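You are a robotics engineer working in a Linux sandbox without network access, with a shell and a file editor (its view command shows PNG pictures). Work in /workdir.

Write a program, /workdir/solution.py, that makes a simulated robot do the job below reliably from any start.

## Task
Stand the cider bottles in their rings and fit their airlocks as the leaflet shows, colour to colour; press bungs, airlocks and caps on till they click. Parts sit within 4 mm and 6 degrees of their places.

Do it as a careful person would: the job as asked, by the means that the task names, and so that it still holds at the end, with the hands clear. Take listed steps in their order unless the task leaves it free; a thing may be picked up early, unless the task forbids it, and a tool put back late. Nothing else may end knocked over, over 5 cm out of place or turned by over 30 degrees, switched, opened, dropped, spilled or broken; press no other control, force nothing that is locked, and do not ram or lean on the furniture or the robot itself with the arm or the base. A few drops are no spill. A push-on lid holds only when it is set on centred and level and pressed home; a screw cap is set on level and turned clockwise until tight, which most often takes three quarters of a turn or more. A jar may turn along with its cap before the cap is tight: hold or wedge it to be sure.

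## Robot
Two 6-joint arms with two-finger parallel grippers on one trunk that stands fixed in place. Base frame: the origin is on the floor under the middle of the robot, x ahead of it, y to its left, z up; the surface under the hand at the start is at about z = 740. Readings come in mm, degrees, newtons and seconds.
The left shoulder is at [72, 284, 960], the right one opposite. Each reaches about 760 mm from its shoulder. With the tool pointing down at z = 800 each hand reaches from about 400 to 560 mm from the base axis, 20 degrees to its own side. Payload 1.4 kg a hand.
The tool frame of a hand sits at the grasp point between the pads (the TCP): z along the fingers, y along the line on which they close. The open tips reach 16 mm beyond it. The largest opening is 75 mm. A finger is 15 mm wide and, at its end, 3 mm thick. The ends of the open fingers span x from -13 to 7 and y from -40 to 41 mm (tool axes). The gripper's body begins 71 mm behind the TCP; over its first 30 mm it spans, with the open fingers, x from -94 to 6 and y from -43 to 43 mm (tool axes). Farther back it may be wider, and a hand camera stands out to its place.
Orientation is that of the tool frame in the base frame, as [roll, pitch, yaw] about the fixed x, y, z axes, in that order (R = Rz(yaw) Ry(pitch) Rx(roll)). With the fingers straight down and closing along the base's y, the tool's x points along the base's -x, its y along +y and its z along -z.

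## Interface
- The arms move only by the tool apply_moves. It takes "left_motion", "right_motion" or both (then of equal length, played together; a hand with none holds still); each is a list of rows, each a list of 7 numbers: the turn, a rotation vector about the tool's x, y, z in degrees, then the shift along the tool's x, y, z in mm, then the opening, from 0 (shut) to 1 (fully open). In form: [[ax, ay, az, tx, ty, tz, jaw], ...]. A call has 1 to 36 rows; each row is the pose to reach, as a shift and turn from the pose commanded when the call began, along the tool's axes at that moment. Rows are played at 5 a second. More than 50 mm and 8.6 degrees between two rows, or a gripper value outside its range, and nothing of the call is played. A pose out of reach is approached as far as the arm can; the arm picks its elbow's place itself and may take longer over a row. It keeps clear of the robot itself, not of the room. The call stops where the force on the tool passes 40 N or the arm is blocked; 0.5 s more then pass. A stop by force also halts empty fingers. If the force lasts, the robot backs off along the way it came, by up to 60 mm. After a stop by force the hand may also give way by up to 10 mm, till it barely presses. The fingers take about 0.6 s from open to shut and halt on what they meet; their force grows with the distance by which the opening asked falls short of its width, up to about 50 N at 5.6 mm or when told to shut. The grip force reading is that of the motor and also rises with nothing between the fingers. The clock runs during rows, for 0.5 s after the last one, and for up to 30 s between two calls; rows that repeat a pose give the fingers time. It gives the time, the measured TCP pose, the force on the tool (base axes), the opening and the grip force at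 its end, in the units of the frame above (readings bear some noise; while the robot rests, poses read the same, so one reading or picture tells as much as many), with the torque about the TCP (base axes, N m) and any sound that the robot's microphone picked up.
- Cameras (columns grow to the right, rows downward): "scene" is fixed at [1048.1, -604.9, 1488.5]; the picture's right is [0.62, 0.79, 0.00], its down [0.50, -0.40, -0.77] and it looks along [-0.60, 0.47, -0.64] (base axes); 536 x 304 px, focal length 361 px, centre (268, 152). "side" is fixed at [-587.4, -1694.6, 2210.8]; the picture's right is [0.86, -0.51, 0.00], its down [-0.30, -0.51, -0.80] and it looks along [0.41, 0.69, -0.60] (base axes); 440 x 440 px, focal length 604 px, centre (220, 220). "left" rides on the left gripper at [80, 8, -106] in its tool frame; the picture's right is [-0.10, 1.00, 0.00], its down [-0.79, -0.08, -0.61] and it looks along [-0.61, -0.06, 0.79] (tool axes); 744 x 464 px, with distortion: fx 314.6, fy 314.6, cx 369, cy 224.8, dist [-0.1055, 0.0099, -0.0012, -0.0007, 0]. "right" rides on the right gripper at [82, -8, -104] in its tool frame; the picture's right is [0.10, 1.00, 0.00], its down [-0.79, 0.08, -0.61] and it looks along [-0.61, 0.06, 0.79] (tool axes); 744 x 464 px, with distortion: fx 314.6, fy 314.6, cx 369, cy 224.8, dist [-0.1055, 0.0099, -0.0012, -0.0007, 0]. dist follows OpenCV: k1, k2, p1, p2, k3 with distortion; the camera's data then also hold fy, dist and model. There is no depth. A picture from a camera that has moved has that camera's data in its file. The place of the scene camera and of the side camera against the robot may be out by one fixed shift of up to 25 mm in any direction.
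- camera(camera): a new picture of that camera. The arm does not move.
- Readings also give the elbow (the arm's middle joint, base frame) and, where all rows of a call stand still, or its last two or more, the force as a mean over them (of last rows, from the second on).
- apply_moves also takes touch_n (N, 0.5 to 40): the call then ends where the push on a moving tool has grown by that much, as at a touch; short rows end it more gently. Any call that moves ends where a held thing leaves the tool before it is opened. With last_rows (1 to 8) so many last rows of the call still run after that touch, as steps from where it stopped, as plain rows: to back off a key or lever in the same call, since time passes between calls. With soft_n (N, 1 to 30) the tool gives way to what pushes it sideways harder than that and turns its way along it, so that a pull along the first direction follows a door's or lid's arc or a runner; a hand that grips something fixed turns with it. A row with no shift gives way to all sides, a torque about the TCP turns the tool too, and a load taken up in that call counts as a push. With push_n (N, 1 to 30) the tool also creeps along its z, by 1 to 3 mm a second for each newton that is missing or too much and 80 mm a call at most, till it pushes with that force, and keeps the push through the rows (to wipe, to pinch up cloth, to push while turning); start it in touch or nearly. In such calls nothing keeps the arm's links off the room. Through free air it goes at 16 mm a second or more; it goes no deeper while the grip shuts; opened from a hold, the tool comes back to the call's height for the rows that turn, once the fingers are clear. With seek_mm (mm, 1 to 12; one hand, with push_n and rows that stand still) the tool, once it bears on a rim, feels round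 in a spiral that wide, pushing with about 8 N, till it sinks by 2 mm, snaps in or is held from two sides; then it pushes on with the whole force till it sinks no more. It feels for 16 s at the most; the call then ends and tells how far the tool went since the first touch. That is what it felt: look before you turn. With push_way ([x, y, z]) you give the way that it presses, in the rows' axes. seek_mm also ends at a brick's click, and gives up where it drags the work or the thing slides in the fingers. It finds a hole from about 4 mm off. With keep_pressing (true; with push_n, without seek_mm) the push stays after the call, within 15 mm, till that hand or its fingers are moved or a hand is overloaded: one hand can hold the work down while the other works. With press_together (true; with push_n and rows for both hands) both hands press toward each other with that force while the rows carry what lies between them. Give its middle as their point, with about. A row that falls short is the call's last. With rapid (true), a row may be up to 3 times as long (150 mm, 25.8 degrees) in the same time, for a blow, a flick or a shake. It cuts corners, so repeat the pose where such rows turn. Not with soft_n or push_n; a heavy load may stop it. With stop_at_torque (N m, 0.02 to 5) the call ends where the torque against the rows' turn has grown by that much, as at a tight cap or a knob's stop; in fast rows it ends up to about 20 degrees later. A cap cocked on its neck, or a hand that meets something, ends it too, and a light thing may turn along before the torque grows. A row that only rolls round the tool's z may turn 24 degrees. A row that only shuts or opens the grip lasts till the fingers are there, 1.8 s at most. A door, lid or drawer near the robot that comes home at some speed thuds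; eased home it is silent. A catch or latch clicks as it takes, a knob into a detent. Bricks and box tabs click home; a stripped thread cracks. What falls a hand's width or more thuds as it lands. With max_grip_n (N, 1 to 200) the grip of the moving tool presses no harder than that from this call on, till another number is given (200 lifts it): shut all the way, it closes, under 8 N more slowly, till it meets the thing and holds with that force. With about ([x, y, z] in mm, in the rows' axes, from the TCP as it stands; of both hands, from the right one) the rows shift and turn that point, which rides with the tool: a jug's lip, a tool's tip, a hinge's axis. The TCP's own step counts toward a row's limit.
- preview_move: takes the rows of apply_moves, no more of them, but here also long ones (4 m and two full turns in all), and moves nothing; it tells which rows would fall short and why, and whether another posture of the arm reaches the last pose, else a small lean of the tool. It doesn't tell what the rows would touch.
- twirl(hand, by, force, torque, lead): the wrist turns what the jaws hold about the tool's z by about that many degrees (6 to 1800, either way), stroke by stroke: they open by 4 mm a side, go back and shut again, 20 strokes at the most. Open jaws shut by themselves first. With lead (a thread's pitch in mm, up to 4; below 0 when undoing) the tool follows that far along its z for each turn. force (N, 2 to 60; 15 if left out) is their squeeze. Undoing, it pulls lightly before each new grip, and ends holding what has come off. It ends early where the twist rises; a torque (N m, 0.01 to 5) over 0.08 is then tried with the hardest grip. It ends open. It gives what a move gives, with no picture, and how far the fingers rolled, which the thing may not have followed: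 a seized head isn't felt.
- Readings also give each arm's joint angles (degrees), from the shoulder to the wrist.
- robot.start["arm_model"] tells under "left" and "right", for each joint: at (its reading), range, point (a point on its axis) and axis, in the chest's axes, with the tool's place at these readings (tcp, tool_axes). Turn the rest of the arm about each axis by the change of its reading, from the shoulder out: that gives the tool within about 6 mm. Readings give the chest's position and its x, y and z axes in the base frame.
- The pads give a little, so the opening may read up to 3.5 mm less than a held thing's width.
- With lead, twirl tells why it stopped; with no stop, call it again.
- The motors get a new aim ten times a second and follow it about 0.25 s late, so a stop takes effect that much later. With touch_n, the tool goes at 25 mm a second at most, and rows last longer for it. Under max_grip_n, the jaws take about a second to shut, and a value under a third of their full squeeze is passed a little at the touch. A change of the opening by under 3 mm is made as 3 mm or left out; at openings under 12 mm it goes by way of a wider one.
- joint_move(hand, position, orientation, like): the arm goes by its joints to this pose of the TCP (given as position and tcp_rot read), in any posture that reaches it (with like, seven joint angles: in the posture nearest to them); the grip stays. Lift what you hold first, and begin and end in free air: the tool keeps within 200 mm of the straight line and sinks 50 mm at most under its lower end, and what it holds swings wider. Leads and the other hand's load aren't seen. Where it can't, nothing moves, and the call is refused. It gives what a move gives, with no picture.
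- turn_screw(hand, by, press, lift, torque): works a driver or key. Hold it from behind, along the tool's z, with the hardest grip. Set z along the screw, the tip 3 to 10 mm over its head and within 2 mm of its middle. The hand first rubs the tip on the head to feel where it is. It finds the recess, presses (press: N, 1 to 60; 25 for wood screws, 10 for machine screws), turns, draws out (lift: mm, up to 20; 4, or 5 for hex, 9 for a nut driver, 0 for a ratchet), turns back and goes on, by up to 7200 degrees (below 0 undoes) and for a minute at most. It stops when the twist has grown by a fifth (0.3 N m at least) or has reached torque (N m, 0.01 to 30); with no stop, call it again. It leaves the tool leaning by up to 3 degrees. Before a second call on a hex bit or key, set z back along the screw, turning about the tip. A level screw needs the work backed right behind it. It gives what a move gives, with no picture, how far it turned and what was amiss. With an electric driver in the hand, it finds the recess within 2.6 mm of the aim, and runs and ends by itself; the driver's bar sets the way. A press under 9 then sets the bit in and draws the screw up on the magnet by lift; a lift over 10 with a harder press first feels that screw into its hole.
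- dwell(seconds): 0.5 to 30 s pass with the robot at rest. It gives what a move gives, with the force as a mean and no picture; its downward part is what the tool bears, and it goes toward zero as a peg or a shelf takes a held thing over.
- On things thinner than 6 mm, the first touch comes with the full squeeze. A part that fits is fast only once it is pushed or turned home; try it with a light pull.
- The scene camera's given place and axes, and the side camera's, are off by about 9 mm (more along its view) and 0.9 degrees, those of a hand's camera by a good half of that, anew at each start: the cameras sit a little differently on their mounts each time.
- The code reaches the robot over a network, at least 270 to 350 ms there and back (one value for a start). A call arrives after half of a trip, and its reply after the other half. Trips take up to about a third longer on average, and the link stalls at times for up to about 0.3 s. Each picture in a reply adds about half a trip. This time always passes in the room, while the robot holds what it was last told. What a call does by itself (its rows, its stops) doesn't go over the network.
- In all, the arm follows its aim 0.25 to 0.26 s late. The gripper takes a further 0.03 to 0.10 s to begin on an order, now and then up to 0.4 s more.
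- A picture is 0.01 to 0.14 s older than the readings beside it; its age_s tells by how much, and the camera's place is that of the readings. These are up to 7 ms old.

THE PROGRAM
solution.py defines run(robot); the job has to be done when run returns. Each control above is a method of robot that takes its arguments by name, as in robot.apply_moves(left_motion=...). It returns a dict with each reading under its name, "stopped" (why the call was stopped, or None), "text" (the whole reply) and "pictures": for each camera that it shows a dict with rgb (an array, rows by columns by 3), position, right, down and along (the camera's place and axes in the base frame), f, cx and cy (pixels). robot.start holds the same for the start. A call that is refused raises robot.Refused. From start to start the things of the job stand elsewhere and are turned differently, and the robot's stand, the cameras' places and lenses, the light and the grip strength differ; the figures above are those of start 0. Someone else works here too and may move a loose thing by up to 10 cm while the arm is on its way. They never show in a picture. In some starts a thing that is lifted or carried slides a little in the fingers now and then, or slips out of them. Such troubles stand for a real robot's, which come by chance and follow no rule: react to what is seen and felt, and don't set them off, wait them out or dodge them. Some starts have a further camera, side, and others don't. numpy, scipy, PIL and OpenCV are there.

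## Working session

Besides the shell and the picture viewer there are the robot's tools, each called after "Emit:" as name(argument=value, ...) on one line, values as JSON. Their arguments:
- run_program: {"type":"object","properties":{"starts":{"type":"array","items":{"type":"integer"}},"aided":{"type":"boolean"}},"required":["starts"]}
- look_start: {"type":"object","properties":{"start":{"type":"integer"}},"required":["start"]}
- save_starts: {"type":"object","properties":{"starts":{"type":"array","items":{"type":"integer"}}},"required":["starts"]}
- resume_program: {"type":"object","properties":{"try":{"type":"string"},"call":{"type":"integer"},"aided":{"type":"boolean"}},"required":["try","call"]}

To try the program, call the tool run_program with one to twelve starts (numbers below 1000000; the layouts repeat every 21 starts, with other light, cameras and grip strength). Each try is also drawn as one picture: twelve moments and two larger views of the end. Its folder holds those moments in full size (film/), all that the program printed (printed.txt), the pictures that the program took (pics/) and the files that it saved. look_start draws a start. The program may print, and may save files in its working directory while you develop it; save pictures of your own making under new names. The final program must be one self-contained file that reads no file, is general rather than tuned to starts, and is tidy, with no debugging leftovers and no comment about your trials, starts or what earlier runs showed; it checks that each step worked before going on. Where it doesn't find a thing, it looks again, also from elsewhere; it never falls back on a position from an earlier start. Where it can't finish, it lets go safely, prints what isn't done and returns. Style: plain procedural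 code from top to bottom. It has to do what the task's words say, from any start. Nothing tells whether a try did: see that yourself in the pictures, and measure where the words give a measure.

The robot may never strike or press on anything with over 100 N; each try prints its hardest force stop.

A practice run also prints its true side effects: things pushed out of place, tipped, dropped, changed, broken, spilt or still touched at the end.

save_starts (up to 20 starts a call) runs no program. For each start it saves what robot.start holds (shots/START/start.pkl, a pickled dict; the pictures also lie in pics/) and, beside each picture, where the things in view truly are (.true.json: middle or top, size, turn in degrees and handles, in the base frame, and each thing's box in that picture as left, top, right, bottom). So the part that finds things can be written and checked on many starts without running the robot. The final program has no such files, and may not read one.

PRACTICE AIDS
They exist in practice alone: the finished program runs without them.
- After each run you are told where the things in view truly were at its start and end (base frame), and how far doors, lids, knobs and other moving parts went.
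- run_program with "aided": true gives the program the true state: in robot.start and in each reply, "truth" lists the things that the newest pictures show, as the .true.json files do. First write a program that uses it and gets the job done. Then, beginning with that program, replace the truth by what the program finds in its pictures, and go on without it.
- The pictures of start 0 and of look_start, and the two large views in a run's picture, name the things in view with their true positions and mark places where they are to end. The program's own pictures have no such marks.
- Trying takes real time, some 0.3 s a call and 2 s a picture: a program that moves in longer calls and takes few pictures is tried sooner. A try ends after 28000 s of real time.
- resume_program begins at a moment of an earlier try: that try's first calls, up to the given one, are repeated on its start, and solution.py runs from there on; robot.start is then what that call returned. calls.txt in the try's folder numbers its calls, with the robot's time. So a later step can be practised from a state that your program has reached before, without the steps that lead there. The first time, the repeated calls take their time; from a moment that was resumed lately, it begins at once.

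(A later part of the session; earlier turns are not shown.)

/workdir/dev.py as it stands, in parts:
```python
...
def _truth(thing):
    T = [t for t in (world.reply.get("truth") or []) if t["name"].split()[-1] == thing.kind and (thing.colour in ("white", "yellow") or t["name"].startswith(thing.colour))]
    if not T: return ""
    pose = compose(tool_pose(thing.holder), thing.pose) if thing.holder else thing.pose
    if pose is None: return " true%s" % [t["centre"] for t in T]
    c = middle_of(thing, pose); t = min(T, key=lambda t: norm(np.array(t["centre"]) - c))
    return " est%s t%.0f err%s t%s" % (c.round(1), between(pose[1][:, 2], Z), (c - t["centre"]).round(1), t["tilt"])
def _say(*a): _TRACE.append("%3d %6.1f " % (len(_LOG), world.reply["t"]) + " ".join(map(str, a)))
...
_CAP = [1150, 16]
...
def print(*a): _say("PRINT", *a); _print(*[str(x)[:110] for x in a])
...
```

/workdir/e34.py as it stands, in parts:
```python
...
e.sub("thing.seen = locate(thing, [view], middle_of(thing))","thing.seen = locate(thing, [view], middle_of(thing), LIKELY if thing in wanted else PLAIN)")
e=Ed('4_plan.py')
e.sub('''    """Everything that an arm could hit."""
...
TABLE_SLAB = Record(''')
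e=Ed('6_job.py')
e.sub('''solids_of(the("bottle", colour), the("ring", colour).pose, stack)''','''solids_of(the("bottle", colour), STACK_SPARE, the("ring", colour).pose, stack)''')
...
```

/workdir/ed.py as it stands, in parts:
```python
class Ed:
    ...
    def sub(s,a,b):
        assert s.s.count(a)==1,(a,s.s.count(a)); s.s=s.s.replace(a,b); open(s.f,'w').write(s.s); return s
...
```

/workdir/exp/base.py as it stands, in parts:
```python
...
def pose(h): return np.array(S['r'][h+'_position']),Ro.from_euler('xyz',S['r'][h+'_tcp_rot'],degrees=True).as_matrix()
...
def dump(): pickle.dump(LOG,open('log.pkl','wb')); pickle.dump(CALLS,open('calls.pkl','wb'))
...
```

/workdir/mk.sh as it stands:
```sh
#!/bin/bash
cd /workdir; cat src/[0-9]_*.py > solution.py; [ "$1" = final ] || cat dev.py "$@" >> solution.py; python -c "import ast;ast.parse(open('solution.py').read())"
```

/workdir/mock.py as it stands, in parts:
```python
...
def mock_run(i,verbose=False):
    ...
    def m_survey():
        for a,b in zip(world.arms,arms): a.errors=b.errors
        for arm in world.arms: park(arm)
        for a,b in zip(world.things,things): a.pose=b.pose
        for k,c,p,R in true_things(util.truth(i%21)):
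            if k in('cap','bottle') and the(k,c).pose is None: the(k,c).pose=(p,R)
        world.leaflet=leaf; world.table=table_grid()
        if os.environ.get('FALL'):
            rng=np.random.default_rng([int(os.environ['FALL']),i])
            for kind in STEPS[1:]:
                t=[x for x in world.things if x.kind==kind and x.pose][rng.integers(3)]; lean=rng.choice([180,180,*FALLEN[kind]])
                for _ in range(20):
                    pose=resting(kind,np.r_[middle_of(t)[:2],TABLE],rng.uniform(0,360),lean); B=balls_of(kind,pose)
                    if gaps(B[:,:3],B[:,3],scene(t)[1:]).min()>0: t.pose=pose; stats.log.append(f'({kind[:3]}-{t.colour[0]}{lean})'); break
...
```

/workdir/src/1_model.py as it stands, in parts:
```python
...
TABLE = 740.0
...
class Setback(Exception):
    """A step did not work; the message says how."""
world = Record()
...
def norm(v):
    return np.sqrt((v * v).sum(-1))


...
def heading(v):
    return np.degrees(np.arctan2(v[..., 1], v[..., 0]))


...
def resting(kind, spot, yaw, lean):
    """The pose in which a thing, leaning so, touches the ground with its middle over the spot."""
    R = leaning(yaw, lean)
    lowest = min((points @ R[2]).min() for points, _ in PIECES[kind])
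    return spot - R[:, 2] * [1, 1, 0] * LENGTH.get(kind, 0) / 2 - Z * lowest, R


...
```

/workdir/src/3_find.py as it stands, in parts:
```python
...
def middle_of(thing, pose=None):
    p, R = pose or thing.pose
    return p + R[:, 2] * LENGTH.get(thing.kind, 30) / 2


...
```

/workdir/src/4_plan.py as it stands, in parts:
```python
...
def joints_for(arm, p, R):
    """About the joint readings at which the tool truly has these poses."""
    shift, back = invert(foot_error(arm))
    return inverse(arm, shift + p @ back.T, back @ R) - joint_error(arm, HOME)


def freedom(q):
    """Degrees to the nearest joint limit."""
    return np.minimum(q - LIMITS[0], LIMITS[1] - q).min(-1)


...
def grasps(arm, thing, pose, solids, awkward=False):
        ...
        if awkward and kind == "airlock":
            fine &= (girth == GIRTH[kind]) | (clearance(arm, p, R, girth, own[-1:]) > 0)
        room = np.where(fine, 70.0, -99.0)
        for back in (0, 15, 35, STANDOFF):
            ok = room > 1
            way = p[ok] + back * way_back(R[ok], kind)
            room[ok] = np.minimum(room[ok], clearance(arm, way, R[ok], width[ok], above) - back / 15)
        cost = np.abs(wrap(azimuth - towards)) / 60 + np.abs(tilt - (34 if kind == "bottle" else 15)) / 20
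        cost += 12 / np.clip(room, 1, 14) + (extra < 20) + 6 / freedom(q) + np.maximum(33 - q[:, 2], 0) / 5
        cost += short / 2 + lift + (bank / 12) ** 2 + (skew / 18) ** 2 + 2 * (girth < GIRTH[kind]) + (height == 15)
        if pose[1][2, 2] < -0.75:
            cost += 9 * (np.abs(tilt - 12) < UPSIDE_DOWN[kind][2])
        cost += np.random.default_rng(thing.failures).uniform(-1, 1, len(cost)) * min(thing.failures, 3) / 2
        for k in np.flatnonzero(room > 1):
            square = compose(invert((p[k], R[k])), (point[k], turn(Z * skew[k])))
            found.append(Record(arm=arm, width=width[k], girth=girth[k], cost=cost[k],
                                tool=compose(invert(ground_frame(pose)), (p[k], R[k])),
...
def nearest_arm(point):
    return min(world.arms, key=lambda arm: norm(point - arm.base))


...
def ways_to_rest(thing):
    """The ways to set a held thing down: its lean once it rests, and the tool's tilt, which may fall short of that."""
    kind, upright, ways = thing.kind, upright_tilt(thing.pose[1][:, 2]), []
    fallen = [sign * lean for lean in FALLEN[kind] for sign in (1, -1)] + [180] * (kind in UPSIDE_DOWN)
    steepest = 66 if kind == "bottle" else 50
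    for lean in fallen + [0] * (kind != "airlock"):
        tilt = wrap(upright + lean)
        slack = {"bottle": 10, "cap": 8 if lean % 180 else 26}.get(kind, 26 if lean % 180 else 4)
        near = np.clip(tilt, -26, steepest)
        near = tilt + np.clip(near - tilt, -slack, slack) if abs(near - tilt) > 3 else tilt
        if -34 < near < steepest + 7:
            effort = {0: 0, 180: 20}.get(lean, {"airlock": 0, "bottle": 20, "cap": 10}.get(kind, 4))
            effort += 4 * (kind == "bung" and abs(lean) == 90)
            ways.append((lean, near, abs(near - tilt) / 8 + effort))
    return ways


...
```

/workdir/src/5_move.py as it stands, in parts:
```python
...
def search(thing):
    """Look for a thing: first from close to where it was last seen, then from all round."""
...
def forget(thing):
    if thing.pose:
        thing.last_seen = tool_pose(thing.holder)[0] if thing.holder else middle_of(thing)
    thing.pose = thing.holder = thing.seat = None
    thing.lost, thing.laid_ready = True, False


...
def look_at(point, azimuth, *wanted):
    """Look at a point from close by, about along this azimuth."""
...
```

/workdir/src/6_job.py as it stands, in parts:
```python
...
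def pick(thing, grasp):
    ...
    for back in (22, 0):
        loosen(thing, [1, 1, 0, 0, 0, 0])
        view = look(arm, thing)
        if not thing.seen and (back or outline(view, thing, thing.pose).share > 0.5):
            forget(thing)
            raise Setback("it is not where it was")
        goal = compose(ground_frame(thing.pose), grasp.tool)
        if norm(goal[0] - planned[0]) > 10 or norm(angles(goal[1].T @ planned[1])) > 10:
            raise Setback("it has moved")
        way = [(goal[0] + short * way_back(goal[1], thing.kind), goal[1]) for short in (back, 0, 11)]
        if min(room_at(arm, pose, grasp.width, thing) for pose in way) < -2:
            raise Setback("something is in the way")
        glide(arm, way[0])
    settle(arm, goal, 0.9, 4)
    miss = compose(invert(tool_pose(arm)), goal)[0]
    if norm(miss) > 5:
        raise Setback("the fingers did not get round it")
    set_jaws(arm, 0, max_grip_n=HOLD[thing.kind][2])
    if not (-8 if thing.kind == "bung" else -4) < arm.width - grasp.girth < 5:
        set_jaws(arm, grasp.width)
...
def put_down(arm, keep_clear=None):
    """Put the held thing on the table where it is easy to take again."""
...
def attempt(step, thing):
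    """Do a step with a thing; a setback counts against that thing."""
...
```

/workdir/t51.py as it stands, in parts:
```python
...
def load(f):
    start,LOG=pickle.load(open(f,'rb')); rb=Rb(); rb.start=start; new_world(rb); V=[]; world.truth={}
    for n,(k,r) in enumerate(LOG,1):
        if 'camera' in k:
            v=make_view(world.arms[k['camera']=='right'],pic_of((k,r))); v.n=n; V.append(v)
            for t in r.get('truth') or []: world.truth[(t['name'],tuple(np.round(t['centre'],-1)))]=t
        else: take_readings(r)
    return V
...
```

```bash
cd /workdir && export OMP_NUM_THREADS=1 && cat > t50.py <<'E'
import pickle,sys,numpy as np
np.set_printoptions(suppress=True,linewidth=200,precision=1)
run,a,b=sys.argv[1],int(sys.argv[2]),int(sys.argv[3])
s,L=pickle.load(open(f'runs/{run}/log.pkl','rb'))
for k in range(a,b):
    kw,r=L[k]
    h=sys.argv[4]
    if 'camera' in kw: print(k+1,'cam'); continue
    print(k+1,len(kw.get(h+'_motion',[])),np.array(r[h+'_position']),np.array(r[h+'_joint angles']),np.array(r[h+'_contact_force']),r[h+'_gripper_width'],(r.get('stopped') or '')[:30])
E
python t50.py 039_start524271 37 50 right; python t50.py 038_start381051 37 62 right
```

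```text
38 17 [654.7 -15.8 864.7] [26.3 60.8  0.  51.9 16.1 93.   0. ] [-2.7 -1.5 -0.4] 42.1 
39 cam
40 7 [675.9  -7.1 818.9] [26.1 72.5  0.  39.4 16.5 92.6 -0.1] [-6.9 -2.8  0.7] 42.1 
41 cam
42 6 [689.1  -0.3 807. ] [26.1 80.6  0.  26.7 20.  92.4 -0.1] [-4.1 -1.8  3.4] 42.1 
43 1 [682.4  -4.5 792.7] [26.1 81.4  0.  26.9 21.5 93.   0. ] [-4.6 -2.5  1.5] 42.1 
44 1 [682.1  -2.8 794.6] [26.2 81.3  0.  26.7 21.6 93.   0.1] [-4.1 -1.3  1.6] 42.1 
45 1 [680.3  -3.7 790.8] [26.2 81.1  0.  27.6 21.4 92.7 -0.2] [ 4.8  2.  -2.1] 42.1 
46 1 [685.3  -1.9 798.4] [26.1 81.4  0.  26.2 21.1 92.5  0. ] [-13.6  -6.3  -0.6] 42.1 
47 3 [685.   -1.9 799. ] [26.1 80.9  0.  27.  20.7 92.5  0. ] [ 4.1  1.9 -0.8] 20.8 
48 9 [685.2  -1.4 803.3] [26.1 80.9  0.  26.2 21.5 92.6  0. ] [ 4.6  2.5 -2.2] 20.8 stopped in row 4 (right hand):
49 4 [674.1  -6.9 832.5] [26.1 71.1  0.  39.3 18.2 92.6  0. ] [6.4 2.8 0.1] 20.8 
50 cam
38 17 [656.6 -14.8 862. ] [26.4 61.6  0.  51.  16.1 93.2  0. ] [-3.4 -1.1  0. ] 42.2 
39 cam
40 6 [676.4  -6.2 819. ] [26.2 73.   0.  38.5 17.1 93.1  0.1] [-6.  -2.3  0.3] 42.2 
41 cam
42 6 [687.1  -1.2 803.6] [26.2 80.7  0.  26.8 20.4 93.1  0.1] [-5.  -0.5  1.7] 42.2 
43 1 [683.1  -3.2 796.3] [26.1 81.4  0.  26.2 21.9 92.5  0. ] [-6.  -1.7  0.1] 42.2 
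44 1 [680.2  -4.4 790.7] [26.1 81.   0.  27.8 21.4 92.5  0.1] [ 5.2  2.7 -1.2] 42.2 
45 1 [682.1  -3.1 796.1] [26.1 80.8  0.  27.5 21.3 92.6  0. ] [ 5.   3.2 -0.8] 42.2 
46 1 [685.6  -1.6 800.1] [26.1 81.4  0.  25.8 21.4 92.6  0. ] [-17.7  -9.2  11.1] 42.2 
47 3 [681.1  -3.3 791.9] [26.1 81.2  0.  27.4 21.4 92.5  0. ] [-6.2 -3.4  1.8] 0.0 
48 3 [680.3  -3.3 789.9] [26.2 81.7  0.  26.5 22.  92.6  0.1] [-3.7 -1.4  1.9] 41.4 
49 4 [665.7 -10.2 803.7] [26.2 73.6  0.  38.5 20.  92.6  0.1] [ 5.9  2.5 -0.5] 41.4 
50 5 [661.4 -12.9 860.9] [26.2 61.7  0.  52.4 12.7 92.6  0. ] [ 3.5  1.9 -0.1] 41.4 
51 cam
52 3 [667.   -6.7 862.2] [26.5 60.9  0.  56.7  5.1 92.7  0. ] [ 2.   0.5 -0.7] 41.4 
53 cam
54 6 [686.9   6.  825.8] [26.7 71.6  0.  44.3  6.1 92.8  0.1] [-3.8 -1.8 -0.5] 41.4 
55 cam
56 6 [697.1  10.9 803.9] [26.6 79.7  0.  32.8  9.8 92.7  0.1] [-3.5 -1.9  0.3] 41.4 
57 1 [695.5  10.  800.1] [26.6 79.8  0.  33.   9.9 92.8  0.1] [0.6 0.4 0.1] 41.4 
58 1 [695.3   9.6 799.5] [26.6 80.   0.  32.5 10.5 92.7  0.1] [-5.1 -2.5  1.2] 41.4 
59 3 [694.6   8.9 798.1] [26.6 79.9  0.  33.  10.3 92.7  0.1] [ 4.3  3.1 -0.5] 21.1 
60 9 [694.1   7.9 831.2] [26.5 77.1  0.  30.8 15.6 92.7  0.1] [ 3.6  2.  -1.3] 21.1 
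61 cam
62 11 [532.2  70.8 944.8] [38.9 36.7  0.  80.7  5.5 92.9  0.2] [ 4.6  2.6 -1.3] 21.1 
```

```bash
cd /workdir && export OMP_NUM_THREADS=1 && cat > t51.py <<'E'
import pickle,sys,glob,numpy as np
out=[]
for f in sorted(glob.glob('runs/03[1-9]_*/log.pkl')):
    try: s,L=pickle.load(open(f,'rb'))
    except Exception: continue
    for k in range(1,len(L)):
        kw,r=L[k]
        for h in('left','right'):
            m=kw.get(h+'_motion')
            if m and len(m)==3 and np.abs(np.array(m)[:,:6]).max()<1e-3 and h+'_position' in L[k-1][1] and m[0][6]==0:
                q=r[h+'_joint angles']
                out.append((q[1],q[3],q[4],np.linalg.norm(np.array(r[h+'_position'])-L[k-1][1][h+'_position']),f[5:-8],k+1))
    del L
pickle.dump(out,open('/tmp/t51.pkl','wb'))
a=np.array([o[:4] for o in out])
for lo,hi in((0,27),(27,28),(28,29),(29,30),(30,32),(32,34),(34,37),(37,42),(42,50),(50,70),(70,180)):
    m=(a[:,1]>=lo)&(a[:,1]<hi)
    if m.any(): print(lo,hi,m.sum(),np.percentile(a[m,3],[50,90,100]).round(1))
for o in out:
    if o[1]<33: print(*[round(x,1) if isinstance(x,float) else x for x in o])
E
python t51.py
```

```text
0 27 2 [2.4 2.5 2.5]
27 28 4 [2.4 7.4 9.5]
28 29 1 [1.4 1.4 1.4]
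29 30 3 [1.  2.1 2.4]
30 32 20 [1.2 3.1 3.9]
32 34 34 [1.3 2.  2.8]
34 37 52 [1.2 2.6 3.8]
37 42 122 [1.  2.4 4.6]
42 50 138 [1.1 2.6 3.9]
50 70 342 [0.9 1.7 3.1]
70 180 1087 [0.8 1.4 2.7]
87.3 24.4 13.8 2.3 031_start222 175
81.6 32.2 17.8 0.1 031_start222 468
78.4 30.3 29.9 3.7 031_start250 241
82.5 31.6 17.9 2.1 031_start253 185
82.3 30.1 7.3 1.6 031_start253 468
83.0 31.9 8.7 0.8 031_start256 639
83.7 31.7 11.7 1.5 031_start260 164
81.7 30.8 7.3 0.9 032_start253 443
78.0 32.1 26.4 2.0 032_start259 271
79.8 31.6 24.4 0.2 032_start262 126
78.7 30.5 45.1 0.9 032_start262 240
81.9 30.8 16.9 0.7 032_start263 148
78.4 32.8 35.8 1.6 032_start268 45
83.0 30.8 23.6 0.7 032_start268 657
83.2 27.5 11.9 2.5 033_start318 510
83.6 31.2 10.4 1.1 033_start320 160
81.9 32.9 10.2 1.4 033_start324 424
82.6 32.0 14.2 1.0 033_start324 558
80.4 32.9 20.5 0.6 033_start332 213
83.0 31.8 8.5 1.2 034_start319 519
84.0 30.4 11.3 3.9 034_start320 166
77.3 30.8 47.6 3.1 034_start320 358
83.8 32.1 11.0 1.2 034_start323 158
84.8 30.0 11.1 1.7 034_start327 143
85.4 26.5 20.8 2.5 034_start327 361
81.0 29.3 24.2 0.9 034_start327 488
78.8 32.4 35.7 0.9 034_start331 45
79.7 31.8 20.7 1.3 036_start420 460
83.9 28.6 12.4 1.4 036_start429 572
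81.9 32.0 14.8 0.6 036_start440 467
83.0 31.7 8.6 1.4 036_start445 565
84.0 31.3 11.0 1.5 036_start453 150
82.6 32.0 17.7 2.1 036_start453 362
81.8 27.5 24.5 2.3 036_start453 533
80.8 32.4 18.0 1.4 037_start268853 149
82.6 29.0 8.7 1.0 037_start376951 444
81.7 32.2 11.1 1.4 037_start654159 470
81.0 32.3 11.8 1.3 037_start778820 153
83.0 31.6 9.1 0.2 037_start989230 512
83.1 32.9 10.4 1.1 038_start221352 147
79.5 32.4 22.4 0.8 038_start221352 543
81.2 27.4 21.4 9.5 038_start381051 47
78.1 32.4 24.7 1.2 038_start668193 128
83.4 32.5 11.5 2.0 038_start71681 163
78.3 32.2 34.3 1.7 039_start150541 331
81.8 29.2 12.7 2.4 039_start150541 519
79.2 32.0 35.5 0.5 039_start228623 46
80.9 27.0 20.7 0.7 039_start524271 47
77.0 32.3 56.4 0.9 039_start564393 70
83.8 30.4 11.2 0.2 039_start688532 174
```

```bash
cd /workdir && export OMP_NUM_THREADS=1 && python - <<'E'
from ed import Ed
e=Ed('4_plan.py')
e.sub('''        slack = {"bottle": 10, "cap": 8 if lean % 180 else 26}.get(kind, 26 if lean % 180 else 4)
''','''        slack = {"bottle": 10, "cap": 0 if lean % 180 else 26}.get(kind, 26 if lean % 180 else 4)
''')
e.sub("if -34 < near < steepest + 7:","if (-34 if slack else -43) < near < steepest + 7:")
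e.sub("np.maximum(33 - q[:, 2], 0) / 5","np.maximum(37 - q[:, 2], 0) / 7")
e=Ed('6_job.py')
e.sub('''            raise Setback("it has moved")
        way = [''','''            raise Setback("it has moved")
        if freedom(joints_for(arm, *goal)) < 1:
            raise Setback("it is barely in reach")
        way = [''')
E
bash mk.sh; cat msum2.py; (time timeout 570 python mock.py 0 1 2 3 4 5 6 7 8 9 10 > /tmp/m1.txt 2>&1 &  timeout 570 python mock.py 11 12 13 14 15 16 17 18 19 20 > /tmp/m2.txt 2>&1; wait) 2>&1 | tail -3; cat /tmp/m1.txt /tmp/m2.txt | python msum2.py
```

```text
import sys,re
for l in sys.stdin:
    F=re.findall(r'\((\w+-\w)(\d+)\)',l); L=l.split()[0]
    print(L,' | '.join(f'{n}{a}: '+' '.join(re.findall(re.escape(n)+r':(\S+)',l)) for n,a in F if n[:3] in('bun','cap')),*set(re.findall(r'\[[a-zA-Z][^\]]*\]',l)),'OK' if ' OK ' in l else 'FAIL')
real	7m46.570s
user	7m39.617s
sys	0m2.526s
L0  OK
L1  OK
L2  OK
L3  OK
L4  OK
L5  OK
L6  OK
L7  OK
L8  OK
L9  OK
L10  OK
L11  OK
L12  OK
L13  OK
L14  OK
L15  OK
L16  OK
L17  OK
L18  OK
L19  OK
L20  OK
```

```bash
cd /workdir && cat > stress_flip2.py <<'E'
# ======== practice only: turn each cap over and back, without fitting anything
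_ends0 = ends_agree
def _right(thing):
    for _ in range(8):
        if thing.holder: attempt(lambda part: put_down(part.holder), thing)
        elif not thing.pose: return
        elif thing.pose[1][2, 2] > 0.75: return
        else: attempt(relay, thing)
def do_step(kind):
    global ends_agree
    for thing in [t for t in world.things if t.kind == "cap" and t.pose][:2]:
        ends_agree = lambda v, t, p: 0 if t is thing else _ends0(v, t, p); _say("STRESS flip")
        thing.pose = resting("cap", np.r_[thing.pose[0][:2], TABLE], 0, 180)
        _right(thing)
        ends_agree = _ends0; _say("STRESS flipped", _truth(thing)); n = thing.failures; thing.failures = 0
        if not thing.holder: forget(thing); attempt(seek, thing)
        _say("STRESS found", _truth(thing)); was = thing.pose and round(thing.pose[1][2, 2], 1)
        _right(thing)
        if thing.pose and not thing.holder: attempt(lambda t: look_at(middle_of(t), heading(middle_of(t) - nearest_arm(middle_of(t)).base), t), thing)
        print("FLIP", n, was, thing.failures, _truth(thing)[-12:])
    return False
_CAP[:] = [600, 30]
E
bash mk.sh stress_flip2.py
```

```text
(no output)
```

Emit:
run_program(starts=[228623,87463,120707,758502,150541,466678], aided=true)

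```text
start 228623: the program ran to its end; ended at 782 s after 309 calls; force stops 0; side effects: none; picture: runs/040_start228623/film.png
truly, at the start (base frame, mm): red trial bottle middle [336.0, 601.0, 812.0], turned -147.0 degrees; airlock float middle [589.0, 341.0, 762.0], turned -104.0 degrees; green trial bottle middle [341.0, 416.0, 812.0], turned 172.0 degrees; airlock float middle [657.0, 234.0, 762.0], turned 175.0 degrees; blue trial bottle middle [533.0, 605.0, 812.0], turned 163.0 degrees; airlock float middle [611.0, 180.0, 762.0], turned 178.0 degrees; red bung middle [371.0, -103.0, 753.0], turned -57.0 degrees; red airlock middle [652.0, -193.0, 757.0], turned -106.0 degrees; red airlock cap middle [553.0, -139.0, 747.0], turned -11.0 degrees; green bung middle [704.0, 79.0, 753.0], turned 66.0 degrees; green airlock middle [390.0, 129.0, 757.0], turned 32.0 degrees; green airlock cap middle [275.0, 57.0, 747.0], turned 32.0 degrees; blue bung middle [471.0, -232.0, 753.0], turned 153.0 degrees; blue airlock middle [470.0, -45.0, 757.0], turned 46.0 degrees; blue airlock cap middle [676.0, 171.0, 747.0], turned 6.0 degrees; airlock rack middle [610.0, 0.0, 755.0], turned -90.0 degrees
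truly, at the end (base frame, mm): red trial bottle middle [336.0, 601.0, 812.0], turned -147.0 degrees; airlock float middle [589.0, 341.0, 762.0], turned -104.0 degrees; green trial bottle middle [341.0, 416.0, 812.0], turned 172.0 degrees; airlock float middle [657.0, 234.0, 762.0], turned 175.0 degrees; blue trial bottle middle [533.0, 605.0, 812.0], turned 163.0 degrees; airlock float middle [611.0, 180.0, 762.0], turned 178.0 degrees; red bung middle [371.0, -103.0, 753.0], turned -57.0 degrees; red airlock middle [652.0, -193.0, 757.0], turned -106.0 degrees; red airlock cap middle [369.0, 247.0, 760.0], turned -110.0 degrees; green bung middle [704.0, 79.0, 753.0], turned 66.0 degrees; green airlock middle [355.0, 208.0, 757.0], turned -57.0 degrees; green airlock cap middle [298.0, 56.0, 760.0], turned 6.0 degrees; blue bung middle [471.0, -232.0, 753.0], turned 153.0 degrees; blue airlock middle [470.0, -45.0, 757.0], turned 46.0 degrees; blue airlock cap middle [676.0, 171.0, 747.0], turned 6.0 degrees
red cap: it has moved
red cap: it has moved
red cap: it has moved
FLIP 1 -1.0 2 .7 -0.5] t90
green cap: out of reach
drawing back: out of reach
green cap: it has moved
green cap: it has moved
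green cap: it has moved
green cap: it has moved
FLIP 2 -1.0 3 .6 -0.3] t90
Not fitted: red bottle, green bottle, blue bottle, red bung, green bung, blue bung, red cap, green cap, blue c
calls 309 pics 84 t 782 cpu 90

start 87463: the program ran to its end; ended at 546 s after 232 calls; force stops 0; side effects: none; picture: runs/040_start87463/film.png
truly, at the start (base frame, mm): red trial bottle middle [348.0, 501.0, 812.0], turned 9.0 degrees; airlock float middle [498.0, -273.0, 762.0], turned -152.0 degrees; green trial bottle middle [624.0, 633.0, 812.0], turned -71.0 degrees; airlock float middle [566.0, -27.0, 762.0], turned -78.0 degrees; blue trial bottle middle [404.0, 318.0, 812.0], turned 80.0 degrees; airlock float middle [677.0, 190.0, 762.0], turned -31.0 degrees; red bung middle [536.0, -145.0, 753.0], turned 51.0 degrees; red airlock middle [344.0, 147.0, 757.0], turned -27.0 degrees; red airlock cap middle [602.0, 209.0, 747.0], turned 49.0 degrees; green bung middle [658.0, -212.0, 753.0], turned -32.0 degrees; green airlock middle [721.0, -47.0, 757.0], turned 86.0 degrees; green airlock cap middle [513.0, 52.0, 747.0], turned 76.0 degrees; blue bung middle [388.0, -103.0, 753.0], turned 89.0 degrees; blue airlock middle [424.0, -222.0, 757.0], turned -141.0 degrees; blue airlock cap middle [383.0, 95.0, 747.0], turned 146.0 degrees; airlock rack middle [650.0, -4.0, 755.0], turned -91.0 degrees
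truly, at the end (base frame, mm): red trial bottle middle [348.0, 501.0, 812.0], turned 9.0 degrees; airlock float middle [498.0, -273.0, 762.0], turned -152.0 degrees; green trial bottle middle [624.0, 633.0, 812.0], turned -71.0 degrees; airlock float middle [566.0, -27.0, 762.0], turned -78.0 degrees; blue trial bottle middle [404.0, 318.0, 812.0], turned 80.0 degrees; airlock float middle [677.0, 190.0, 762.0], turned -31.0 degrees; red bung middle [536.0, -145.0, 753.0], turned 51.0 degrees; red airlock middle [344.0, 147.0, 757.0], turned -27.0 degrees; red airlock cap middle [344.0, -16.0, 747.0], turned 67.0 degrees; green bung middle [658.0, -212.0, 753.0], turned -32.0 degrees; green airlock middle [721.0, -47.0, 757.0], turned 86.0 degrees; green airlock cap middle [580.0, 24.0, 747.0], turned 73.0 degrees; blue bung middle [388.0, -103.0, 753.0], turned 89.0 degrees; blue airlock middle [424.0, -222.0, 757.0], turned -141.0 degrees; blue airlock cap middle [383.0, 95.0, 747.0], turned 146.0 degrees
FLIP 0 0.1 0 0.6  0.1] t0
green cap: it has moved
FLIP 1 1.0 0  0.8 0.1] t0
Not fitted: red bottle, green bottle, blue bottle, red bung, green bung, blue bung, red cap, green cap, blue c
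calls 232 pics 72 t 546 cpu 51

start 120707: the program ran to its end; ended at 842 s after 327 calls; force stops 0; side effects: none; picture: runs/040_start120707/film.png
truly, at the start (base frame, mm): red trial bottle middle [477.0, 330.0, 812.0], turned 156.0 degrees; airlock float middle [706.0, -69.0, 762.0], turned 98.0 degrees; green trial bottle middle [364.0, 179.0, 812.0], turned 60.0 degrees; airlock float middle [637.0, 36.0, 762.0], turned -93.0 degrees; blue trial bottle middle [616.0, 133.0, 812.0], turned -61.0 degrees; airlock float middle [279.0, -333.0, 762.0], turned 175.0 degrees; red bung middle [635.0, -102.0, 753.0], turned 169.0 degrees; red airlock middle [568.0, -406.0, 757.0], turned 13.0 degrees; red airlock cap middle [309.0, -57.0, 747.0], turned -40.0 degrees; green bung middle [681.0, -489.0, 753.0], turned -74.0 degrees; green airlock middle [447.0, -449.0, 757.0], turned 19.0 degrees; green airlock cap middle [367.0, -346.0, 747.0], turned -127.0 degrees; blue bung middle [490.0, -554.0, 753.0], turned 2.0 degrees; blue airlock middle [374.0, -353.0, 771.0], turned 130.0 degrees; blue airlock cap middle [350.0, 70.0, 747.0], turned 81.0 degrees; airlock rack middle [613.0, -329.0, 755.0], turned -86.0 degrees
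truly, at the end (base frame, mm): 
red cap: it has moved
red cap: it has moved
red cap: it has moved
red cap: it has moved
FLIP 1 -1.0 3 .  -0.7] t90
green cap: it has moved
green cap: it has moved
green cap: it has moved
green cap: it has moved
FLIP 1 -1.0 3 
Not fitted: red bottle, green bottle, blue bottle, red bung, green bung, blue bung, red cap, green cap, blue c
calls 327 pics 91 t 842 cpu 91

start 758502: the program ran to its end; ended at 746 s after 325 calls; force stops 0; side effects: none; picture: runs/040_start758502/film.png
truly, at the start (base frame, mm): red trial bottle middle [318.0, 293.0, 812.0], turned 141.0 degrees; airlock float middle [376.0, -337.0, 762.0], turned -30.0 degrees; green trial bottle middle [598.0, 430.0, 812.0], turned -20.0 degrees; airlock float middle [379.0, 189.0, 762.0], turned -4.0 degrees; blue trial bottle middle [440.0, 383.0, 812.0], turned 132.0 degrees; airlock float middle [368.0, -383.0, 762.0], turned 164.0 degrees; red bung middle [713.0, -319.0, 753.0], turned -15.0 degrees; red airlock middle [475.0, -441.0, 757.0], turned -128.0 degrees; red airlock cap middle [547.0, -342.0, 747.0], turned -136.0 degrees; green bung middle [625.0, -393.0, 753.0], turned 76.0 degrees; green airlock middle [637.0, 56.0, 757.0], turned 70.0 degrees; green airlock cap middle [314.0, -169.0, 747.0], turned -105.0 degrees; blue bung middle [369.0, -33.0, 753.0], turned -147.0 degrees; blue airlock middle [707.0, -170.0, 757.0], turned -88.0 degrees; blue airlock cap middle [666.0, -63.0, 747.0], turned -104.0 degrees
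truly, at the end (base frame, mm): red trial bottle middle [318.0, 293.0, 812.0], turned 141.0 degrees; airlock float middle [376.0, -337.0, 762.0], turned -30.0 degrees; green trial bottle middle [598.0, 430.0, 812.0], turned -20.0 degrees; airlock float middle [379.0, 189.0, 762.0], turned -4.0 degrees; blue trial bottle middle [440.0, 383.0, 812.0], turned 132.0 degrees; airlock float middle [368.0, -383.0, 762.0], turned 164.0 degrees; red bung middle [713.0, -319.0, 753.0], turned -15.0 degrees; red airlock middle [475.0, -441.0, 757.0], turned -128.0 degrees; red airlock cap middle [315.0, 429.0, 760.0], turned -43.0 degrees; green bung middle [625.0, -393.0, 753.0], turned 76.0 degrees; green airlock middle [637.0, 56.0, 757.0], turned 70.0 degrees; green airlock cap middle [313.0, 80.0, 760.0], turned -152.0 degrees; blue bung middle [369.0, -33.0, 753.0], turned -147.0 degrees; blue airlock middle [707.0, -170.0, 757.0], turned -88.0 degrees; blue airlock cap middle [666.0, -63.0, 747.0], turned -104.0 degrees
red cap: it has moved
FLIP 1 -1.0 0 .3 -0.5] t90
green cap: it has moved
green cap: it has moved
green cap: it has moved
green cap: it has moved
FLIP 1 -1.0 3 .6 -0.3] t90
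Not fitted: red bottle, green bottle, blue bottle, red bung, green bung, blue bung, red cap, green cap, blue c
calls 325 pics 90 t 746 cpu 95

start 150541: the program ran to its end; ended at 909 s after 466 calls; force stops 0; side effects: none; picture: runs/040_start150541/film.png
truly, at the start (base frame, mm): red trial bottle middle [390.0, 376.0, 812.0], turned -118.0 degrees; airlock float middle [707.0, -4.0, 762.0], turned -167.0 degrees; green trial bottle middle [745.0, 402.0, 812.0], turned -91.0 degrees; airlock float middle [593.0, 29.0, 762.0], turned 72.0 degrees; blue trial bottle middle [653.0, 155.0, 812.0], turned -23.0 degrees; airlock float middle [541.0, -466.0, 762.0], turned 99.0 degrees; red bung middle [312.0, -196.0, 753.0], turned -140.0 degrees; red airlock middle [461.0, -353.0, 757.0], turned 8.0 degrees; red airlock cap middle [393.0, -135.0, 747.0], turned 20.0 degrees; green bung middle [458.0, -161.0, 753.0], turned -125.0 degrees; green airlock middle [689.0, -276.0, 757.0], turned -145.0 degrees; green airlock cap middle [389.0, -361.0, 747.0], turned -111.0 degrees; blue bung middle [491.0, -293.0, 753.0], turned 2.0 degrees; blue airlock middle [703.0, -186.0, 757.0], turned 23.0 degrees; blue airlock cap middle [324.0, -2.0, 747.0], turned 42.0 degrees
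truly, at the end (base frame, mm): red trial bottle middle [390.0, 376.0, 812.0], turned -118.0 degrees; airlock float middle [707.0, -4.0, 762.0], turned -167.0 degrees; green trial bottle middle [745.0, 402.0, 812.0], turned -91.0 degrees; airlock float middle [593.0, 29.0, 762.0], turned 72.0 degrees; blue trial bottle middle [653.0, 155.0, 812.0], turned -23.0 degrees; airlock float middle [541.0, -466.0, 762.0], turned 99.0 degrees; red bung middle [312.0, -196.0, 753.0], turned -140.0 degrees; red airlock middle [461.0, -353.0, 757.0], turned 8.0 degrees; red airlock cap middle [314.0, 142.0, 760.0], turned 149.0 degrees; green bung middle [458.0, -161.0, 753.0], turned -125.0 degrees; green airlock middle [689.0, -276.0, 757.0], turned -145.0 degrees; green airlock cap middle [379.0, 94.0, 747.0], turned -145.0 degrees; blue bung middle [491.0, -293.0, 753.0], turned 2.0 degrees; blue airlock middle [703.0, -186.0, 757.0], turned 23.0 degrees; blue airlock cap middle [324.0, -2.0, 747.0], turned 42.0 degrees
FLIP 0 0.0 0 .4 -0.9] t88
FLIP 0 0.1 0 0.6  0. ] t0
Not fitted: red bottle, green bottle, blue bottle, red bung, green bung, blue bung, red cap, green cap, blue c
calls 466 pics 128 t 909 cpu 89

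start 466678: the program ran to its end; ended at 758 s after 362 calls; force stops 0; side effects: none; picture: runs/040_start466678/film.png
truly, at the start (base frame, mm): red trial bottle middle [442.0, 427.0, 812.0], turned 153.0 degrees; airlock float middle [692.0, -71.0, 762.0], turned 22.0 degrees; green trial bottle middle [447.0, 700.0, 812.0], turned -86.0 degrees; airlock float middle [597.0, -316.0, 762.0], turned -48.0 degrees; blue trial bottle middle [588.0, 497.0, 812.0], turned 20.0 degrees; airlock float middle [394.0, -209.0, 762.0], turned 3.0 degrees; red bung middle [550.0, -241.0, 753.0], turned 40.0 degrees; red airlock middle [374.0, 156.0, 757.0], turned -14.0 degrees; red airlock cap middle [355.0, 200.0, 747.0], turned -41.0 degrees; green bung middle [495.0, -140.0, 753.0], turned 67.0 degrees; green airlock middle [645.0, 349.0, 757.0], turned -103.0 degrees; green airlock cap middle [649.0, 93.0, 747.0], turned -45.0 degrees; blue bung middle [321.0, -114.0, 753.0], turned 159.0 degrees; blue airlock middle [660.0, 163.0, 757.0], turned -173.0 degrees; blue airlock cap middle [617.0, 250.0, 747.0], turned 74.0 degrees; airlock rack middle [610.0, -100.0, 755.0], turned -90.0 degrees
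truly, at the end (base frame, mm): red trial bottle middle [442.0, 427.0, 812.0], turned 153.0 degrees; airlock float middle [692.0, -71.0, 762.0], turned 22.0 degrees; green trial bottle middle [447.0, 700.0, 812.0], turned -86.0 degrees; airlock float middle [597.0, -316.0, 762.0], turned -48.0 degrees; blue trial bottle middle [588.0, 497.0, 812.0], turned 20.0 degrees; airlock float middle [394.0, -209.0, 762.0], turned 3.0 degrees; red bung middle [550.0, -241.0, 753.0], turned 40.0 degrees; red airlock middle [374.0, 156.0, 757.0], turned -14.0 degrees; red airlock cap middle [322.0, 535.0, 760.0], turned -47.0 degrees; green bung middle [495.0, -140.0, 753.0], turned 67.0 degrees; green airlock middle [645.0, 349.0, 757.0], turned -103.0 degrees; green airlock cap middle [368.0, 321.0, 760.0], turned -86.0 degrees; blue bung middle [321.0, -114.0, 753.0], turned 159.0 degrees; blue airlock middle [660.0, 163.0, 757.0], turned -173.0 degrees; blue airlock cap middle [617.0, 250.0, 747.0], turned 74.0 degrees
red cap: it has moved
red cap: it has moved
FLIP 1 -1.0 1 .1 -0.2] t88
green cap: it has moved
FLIP 1 -1.0 0 .1 -0.1] t90
Not fitted: red bottle, green bottle, blue bottle, red bung, green bung, blue bung, red cap, green cap, blue c
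calls 362 pics 100 t 757 cpu 84
```

```bash
cd /workdir && grep -v "settle\|open cap\|locate rac" runs/040_start120707/trace.txt | sed -n '14,75p' | cut -c1-150
```

```text
 37   75.2    locate flo-w 1.0  est[ 283.1 -334.3  762.5] t0 err[ 4.1 -1.3  0.5] t0
 51  128.2    locate cap-g 0.91  est[ 371.4 -346.6  747. ] t0 err[ 4.4 -0.6  0. ] t0
 51  128.2 STRESS flip
 51  128.2 pick cap-r  ('l', [-55.0, 430.0, 757.0, 0.0, 52.0, 0.0], np.float64(40.0))
 55  142.1    look cap-r[0.99 n73 s2.7] est[311.8 -57.3 746.9] t180 err[ 2.8 -0.3 -0.1] t0
 57  144.8    locate bun-r None  true[[635.0, -102.0, 753.0]]
 57  144.8    locate flo-w None  true[[706.0, -69.0, 762.0], [637.0, 36.0, 762.0], [279.0, -333.0, 762.0]]
 57  144.8    locate flo-w None  true[[706.0, -69.0, 762.0], [637.0, 36.0, 762.0], [279.0, -333.0, 762.0]]
 57  144.8    look cap-r[1.00 n81 s1.8] est[312.2 -58.  746.8] t179 err[ 3.2 -1.  -0.2] t0
 60  151.3    set_jaws w39.0 f13.8
 61  153.6 put_down left  
 62  153.6    locate bun-r None  true[[635.0, -102.0, 753.0]]
 62  153.6    locate flo-w None  true[[706.0, -69.0, 762.0], [637.0, 36.0, 762.0], [279.0, -333.0, 762.0]]
 62  153.6    locate flo-w None  true[[706.0, -69.0, 762.0], [637.0, 36.0, 762.0], [279.0, -333.0, 762.0]]
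 62  153.6    look cap-r[0.95 n72 s1.8] est[312.  -59.2 780.4] t176 err[ 4.  -1.2 -1.6] t0
 66  168.4    look cap-r[0.98 n82 s1.4] est[284.  279.8 787.3] t90 err[ 2.   0.8 -0.7] t86
 69  174.0    set_jaws w59.2 f0.1
 70  175.9 pick cap-r  ('r', [69.0, 621.0, 768.0, 6.0, 36.0, 0.0], np.float64(40.0))
 75  197.2    locate cap-r 0.87  est[275.5 249.5 746.8] t1 err[ 1.5 -1.5 -0.2] t180
 75  197.2    look cap-r[0.87 n78 s2.6] est[275.5 249.5 746.8] t1 err[ 1.5 -1.5 -0.2] t180
 75  197.2 PRINT red cap: it has moved
 75  197.2 recover 
 75  197.2 STRESS flipped  est[275.5 249.5 746.8] t1 err[ 1.5 -1.5 -0.2] t180
 75  197.2 search cap-r 
 83  226.4    locate cap-r None  true[[274.0, 251.0, 747.0]]
 87  243.7    locate cap-r 0.95  est[275.4 250.7 746. ] t180 err[ 1.4 -0.3 -1. ] t180
 87  243.7 STRESS found  est[275.4 250.7 746. ] t180 err[ 1.4 -0.3 -1. ] t180
 87  243.7 pick cap-r  ('r', [69.0, 583.0, 756.0, -0.0, 52.0, 0.0], np.float64(40.0))
 91  262.4    look cap-r[0.96 n69 s2.9] est[275.7 249.1 745.9] t180 err[ 1.7 -1.9 -1.1] t180
 93  265.1    look cap-r[0.97 n72 s1.7] est[275.5 248.6 745.8] t180 err[ 1.5 -2.4 -1.2] t180
 96  271.5    set_jaws w38.7 f12.5
 97  273.8 put_down right  
 98  273.8    look cap-r[0.96 n76 s0.8] est[275.6 246.9 778.4] t180 err[ 0.6 -3.1 -0.6] t180
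101  283.4    look cap-r[1.00 n79 s0.9] est[284.2 -29.2 786.8] t91 err[ 3.2 -2.2  0.8] t90
104  289.2    set_jaws w58.9 f0.1
105  290.8 pick cap-r  ('l', [-56.0, 399.0, 770.0, -13.0, 16.0, 0.0], np.float64(40.0))
110  309.4    look cap-r[1.00 n72 s1.4] est[278.8 -31.  759.7] t91 err[ 3.8 -2.  -0.3] t90
112  312.1    look cap-r[1.00 n89 s0.7] est[278.7 -30.8 759.6] t91 err[ 3.7 -1.8 -0.4] t90
114  317.4    set_jaws w39.0 f13.8
115  319.7 put_down left  
116  319.7    look cap-r[0.99 n89 s0.4] est[278.2 -30.3 792.2] t91 err[ 3.2 -1.3 -0.8] t90
118  323.9    look cap-r[0.99 n89 s0.4] est[280.4 -31.2 784.6] t90 err[ 3.4 -2.2 -0.4] t89
121  329.4    set_jaws w58.9 f0.0
122  331.2 pick cap-r  ('l', [-56.0, 399.0, 770.0, -0.0, 16.0, 0.0], np.float64(40.0))
124  333.2    look cap-r[0.83 n58 s4.2]
124  333.2 PRINT red cap: it has moved
124  333.2 recover 
124  333.2 pick cap-r  ('l', [-56.0, 412.0, 764.0, 4.0, 20.0, 0.0], np.float64(40.0))
126  335.8    look cap-r[0.91 n69 s2.5]
128  338.6    locate cap-r 0.93 
128  338.6    look cap-r[0.93 n80 s2.0]
128  338.6 PRINT red cap: it has moved
128  338.6 recover 
128  338.6 pick cap-r  ('l', [-56.0, 411.0, 757.0, -31.0, 52.0, 0.0], np.float64(40.0))
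130  343.9    look cap-r[0.99 n76 s1.4]
132  346.8    look cap-r[0.91 n73 s1.4]
135  352.9    set_jaws w39.4 f7.9
136  355.2 put_down left  
137  355.2    look cap-r[0.85 n71 s0.9] est[292.4 -48.6 781.9] t180 err[ 3.4 -2.6 -0.1] t180
140  367.3    look cap-r[0.96 n82 s1.0] est[282.6 256.9 786.1] t90 err[ 1.6 -1.1 -1.9] t90
143  373.0    set_jaws w59.5 f0.2
144  374.6 pick cap-r  ('r', [68.0, 598.0, 768.0, 1.0, 38.0, 0.0], np.float64(40.0))
```

```bash
cd /workdir && cat > t52.py <<'E'
import glob,re,sys
for f in sorted(glob.glob(f'runs/{sys.argv[1]}_*/trace.txt')):
    L=open(f).read().split('\n'); out=[]
    for i,l in enumerate(L):
        if 'set_jaws w5' in l and any('put_down' in x for x in L[i-9:i]):
            prev=[x for x in L[i-6:i] if 'look cap' in x and ' est' in x]
            if not prev: continue
            m=re.search(r'\] t(\d+) err(\[.*\]) t(\d+)',prev[-1])
            if not 60<int(m[1])<120: continue
            res='?'
            for x in L[i+1:i+25]:
                if 'set_jaws w3' in x: res='held'; break
                if 'PRINT' in x:
                    nxt=[y for y in L[L.index(x):L.index(x)+12] if 'pick cap' in y]
                    res=x.split(': ')[-1][:12]+'>'+(nxt[0].split(',')[3] if nxt else '-'); break
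            out.append(f'{m[3]}:{res}')
    print(f[9:-10],*out,sep=' | ')
E
python t52.py 040; python t52.py 039
```

```text
start120707 | 86:it has moved> 756.0 | 90:held | 89:it has moved> 764.0 | 90:held | 91:it has moved> 757.0 | 90:184  462.7 P> 757.0 | 90:it has moved> 764.0
start150541 | 85:held | 89:held | 90:held | 89:held | 89:held | 90:held | 90:held | 89:held | 89:held | 89:held | 89:held | 89:held | 89:held | 90:held | 89:held | 89:299  562.3 P> 757.0 | 87:held | 90:held | 90:held | 91:held | 91:held | 90:held | 91:held | 91:held | 90:held
start228623 | 88:it has moved> 757.0 | 92:held | 90:held | 90:it has moved> 765.0 | 90:held | 89:held | 90:174  415.1 P> 757.0 | 88:out of reach> 770.0 | 91:it has moved> 757.0 | 91:it has moved> 757.0 | 91:it has moved> 757.0 | 91:held | 90:307  774.2 P>-
start466678 | 93:it has moved> 757.0 | 91:it has moved> 757.0 | 91:held | 89:held | 89:held | 89:held | 88:held | 89:181  396.6 P> 759.0 | 87:it has moved> 757.0 | 90:held | 89:held | 89:held | 89:held | 89:held | 89:held | 89:held | 89:360  751.1 P>-
start758502 | 86:it has moved> 757.0 | 90:held | 89:held | 89:held | 89:held | 89:held | 90:held | 90:held | 90:197  439.7 P> 757.0 | 88:it has moved> 757.0 | 91:it has moved> 768.0 | 90:it has moved> 757.0 | 90:held | 90:held | 89:322  736.6 P>-
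start87463 | 85:held | 90:held | 90:held | 90:held | 90:held | 91:held | 91:held | 90:held | 91:held
start120707
start150541 | 80:it has moved> 757.0 | 102:it has moved> 759.0 | 98:it has moved> 757.0 | 98:held | 99:it has moved>-
start228623 | 81:it has moved> 757.0 | 98:it has moved> 757.0 | 98:held | 98:it has moved> 760.0 | 98:held | 98:it has moved> 760.0 | 98:it has moved> 757.0 | 98:it has moved> 769.0
start466678 | 79:it has moved> 757.0 | 99:it has moved> 757.0 | 98:held | 99:it has moved> 756.0 | 99:it has moved> 760.0 | 98:it has moved> 760.0
start524271 | 81:it has moved> 757.0 | 80:it is not wh> 757.0 | 99:held | 98:it has moved> 757.0 | 97:held
start564393 | 79:it has moved> 758.0 | 99:it has moved> 760.0 | 98:held | 98:it has moved> 759.0 | 99:held | 97:held
start688532 | 79:it has moved> 757.0 | 82:it has moved> 757.0 | 98:it has moved> 760.0 | 98:it has moved> 757.0 | 97:held | 97:held
start758502
start87463 | 82:it has moved> 757.0 | 78:it has moved> 760.0 | 98:it has moved> 760.0 | 99:held | 99:it has moved> 760.0 | 98:it has moved> 757.0 | 100:it has moved> 760.0 | 98:red cap>-
```

```bash
cd /workdir && export OMP_NUM_THREADS=1 && bash mk.sh && sed -i 's/lean=rng.choice(\[180,180,\*FALLEN\[kind\]\])/lean=180 if kind=="cap" else rng.choice([180,180,*FALLEN[kind]])/' mock.py && (FALL=2 timeout 570 python mock.py 0 2 4 6 8 10 12 > /tmp/m1.txt 2>&1 &  FALL=2 timeout 570 python mock.py 1 3 5 7 9 11 13 > /tmp/m2.txt 2>&1; wait); cat /tmp/m1.txt /tmp/m2.txt | python msum2.py
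```

```text
L0 bun-b180: r48> r-24 | cap-b180: r52> r-24 OK
L2 bun-g90: l28> l4 | cap-g180: r52> l-20 OK
L4 bun-b63: l4 | cap-r180: l52> l-24 OK
L6 bun-r90: r-20 | cap-g180: r52> l-12 OK
L8 bun-g180: r50> l-12 | cap-g180: l52> l-24 OK
L10 bun-b90: l-28 | cap-b180: l52> l-24 OK
L12 bun-g90: r54> l20 | cap-g180: r52> l-12 OK
L1 bun-r90: l28> l4 | cap-g180: l52> l-24 OK
L3 bun-b180: l48> l-24 | cap-b180: r52> l-12 OK
L5 bun-b90: r-16 | cap-b180: l52> l-24 OK
L7 bun-g180: r48> l-20 | cap-g180: r52> l-20 OK
L9 bun-b63: l56> r8 | cap-r180: r52> l-12 OK
L11 bun-g180: r48> r-24 | cap-g180: r52> r-24 OK
L13 bun-b90: r16> r4 | cap-g180: r-28> r52> l-12 OK
```

```bash
cd /workdir && bash mk.sh && python - <<'E'
import numpy as np
r=np.random.default_rng(4141)
for b in range(5):
    print([int(r.integers(50,47000))*21+(b*9+k+6)%21 for k in range(9)])
E
```

```text
[102864, 286069, 701660, 760251, 608905, 337250, 280803, 908452, 799316]
[178599, 873931, 668258, 878511, 405235, 371468, 566475, 843130, 112877]
[890718, 158827, 966866, 848112, 827596, 385694, 721464, 225949, 590090]
[546159, 903622, 477050, 531147, 276376, 238262, 719289, 847306, 229886]
[202818, 266638, 540899, 435816, 367567, 865016, 921717, 386806, 770708]
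```

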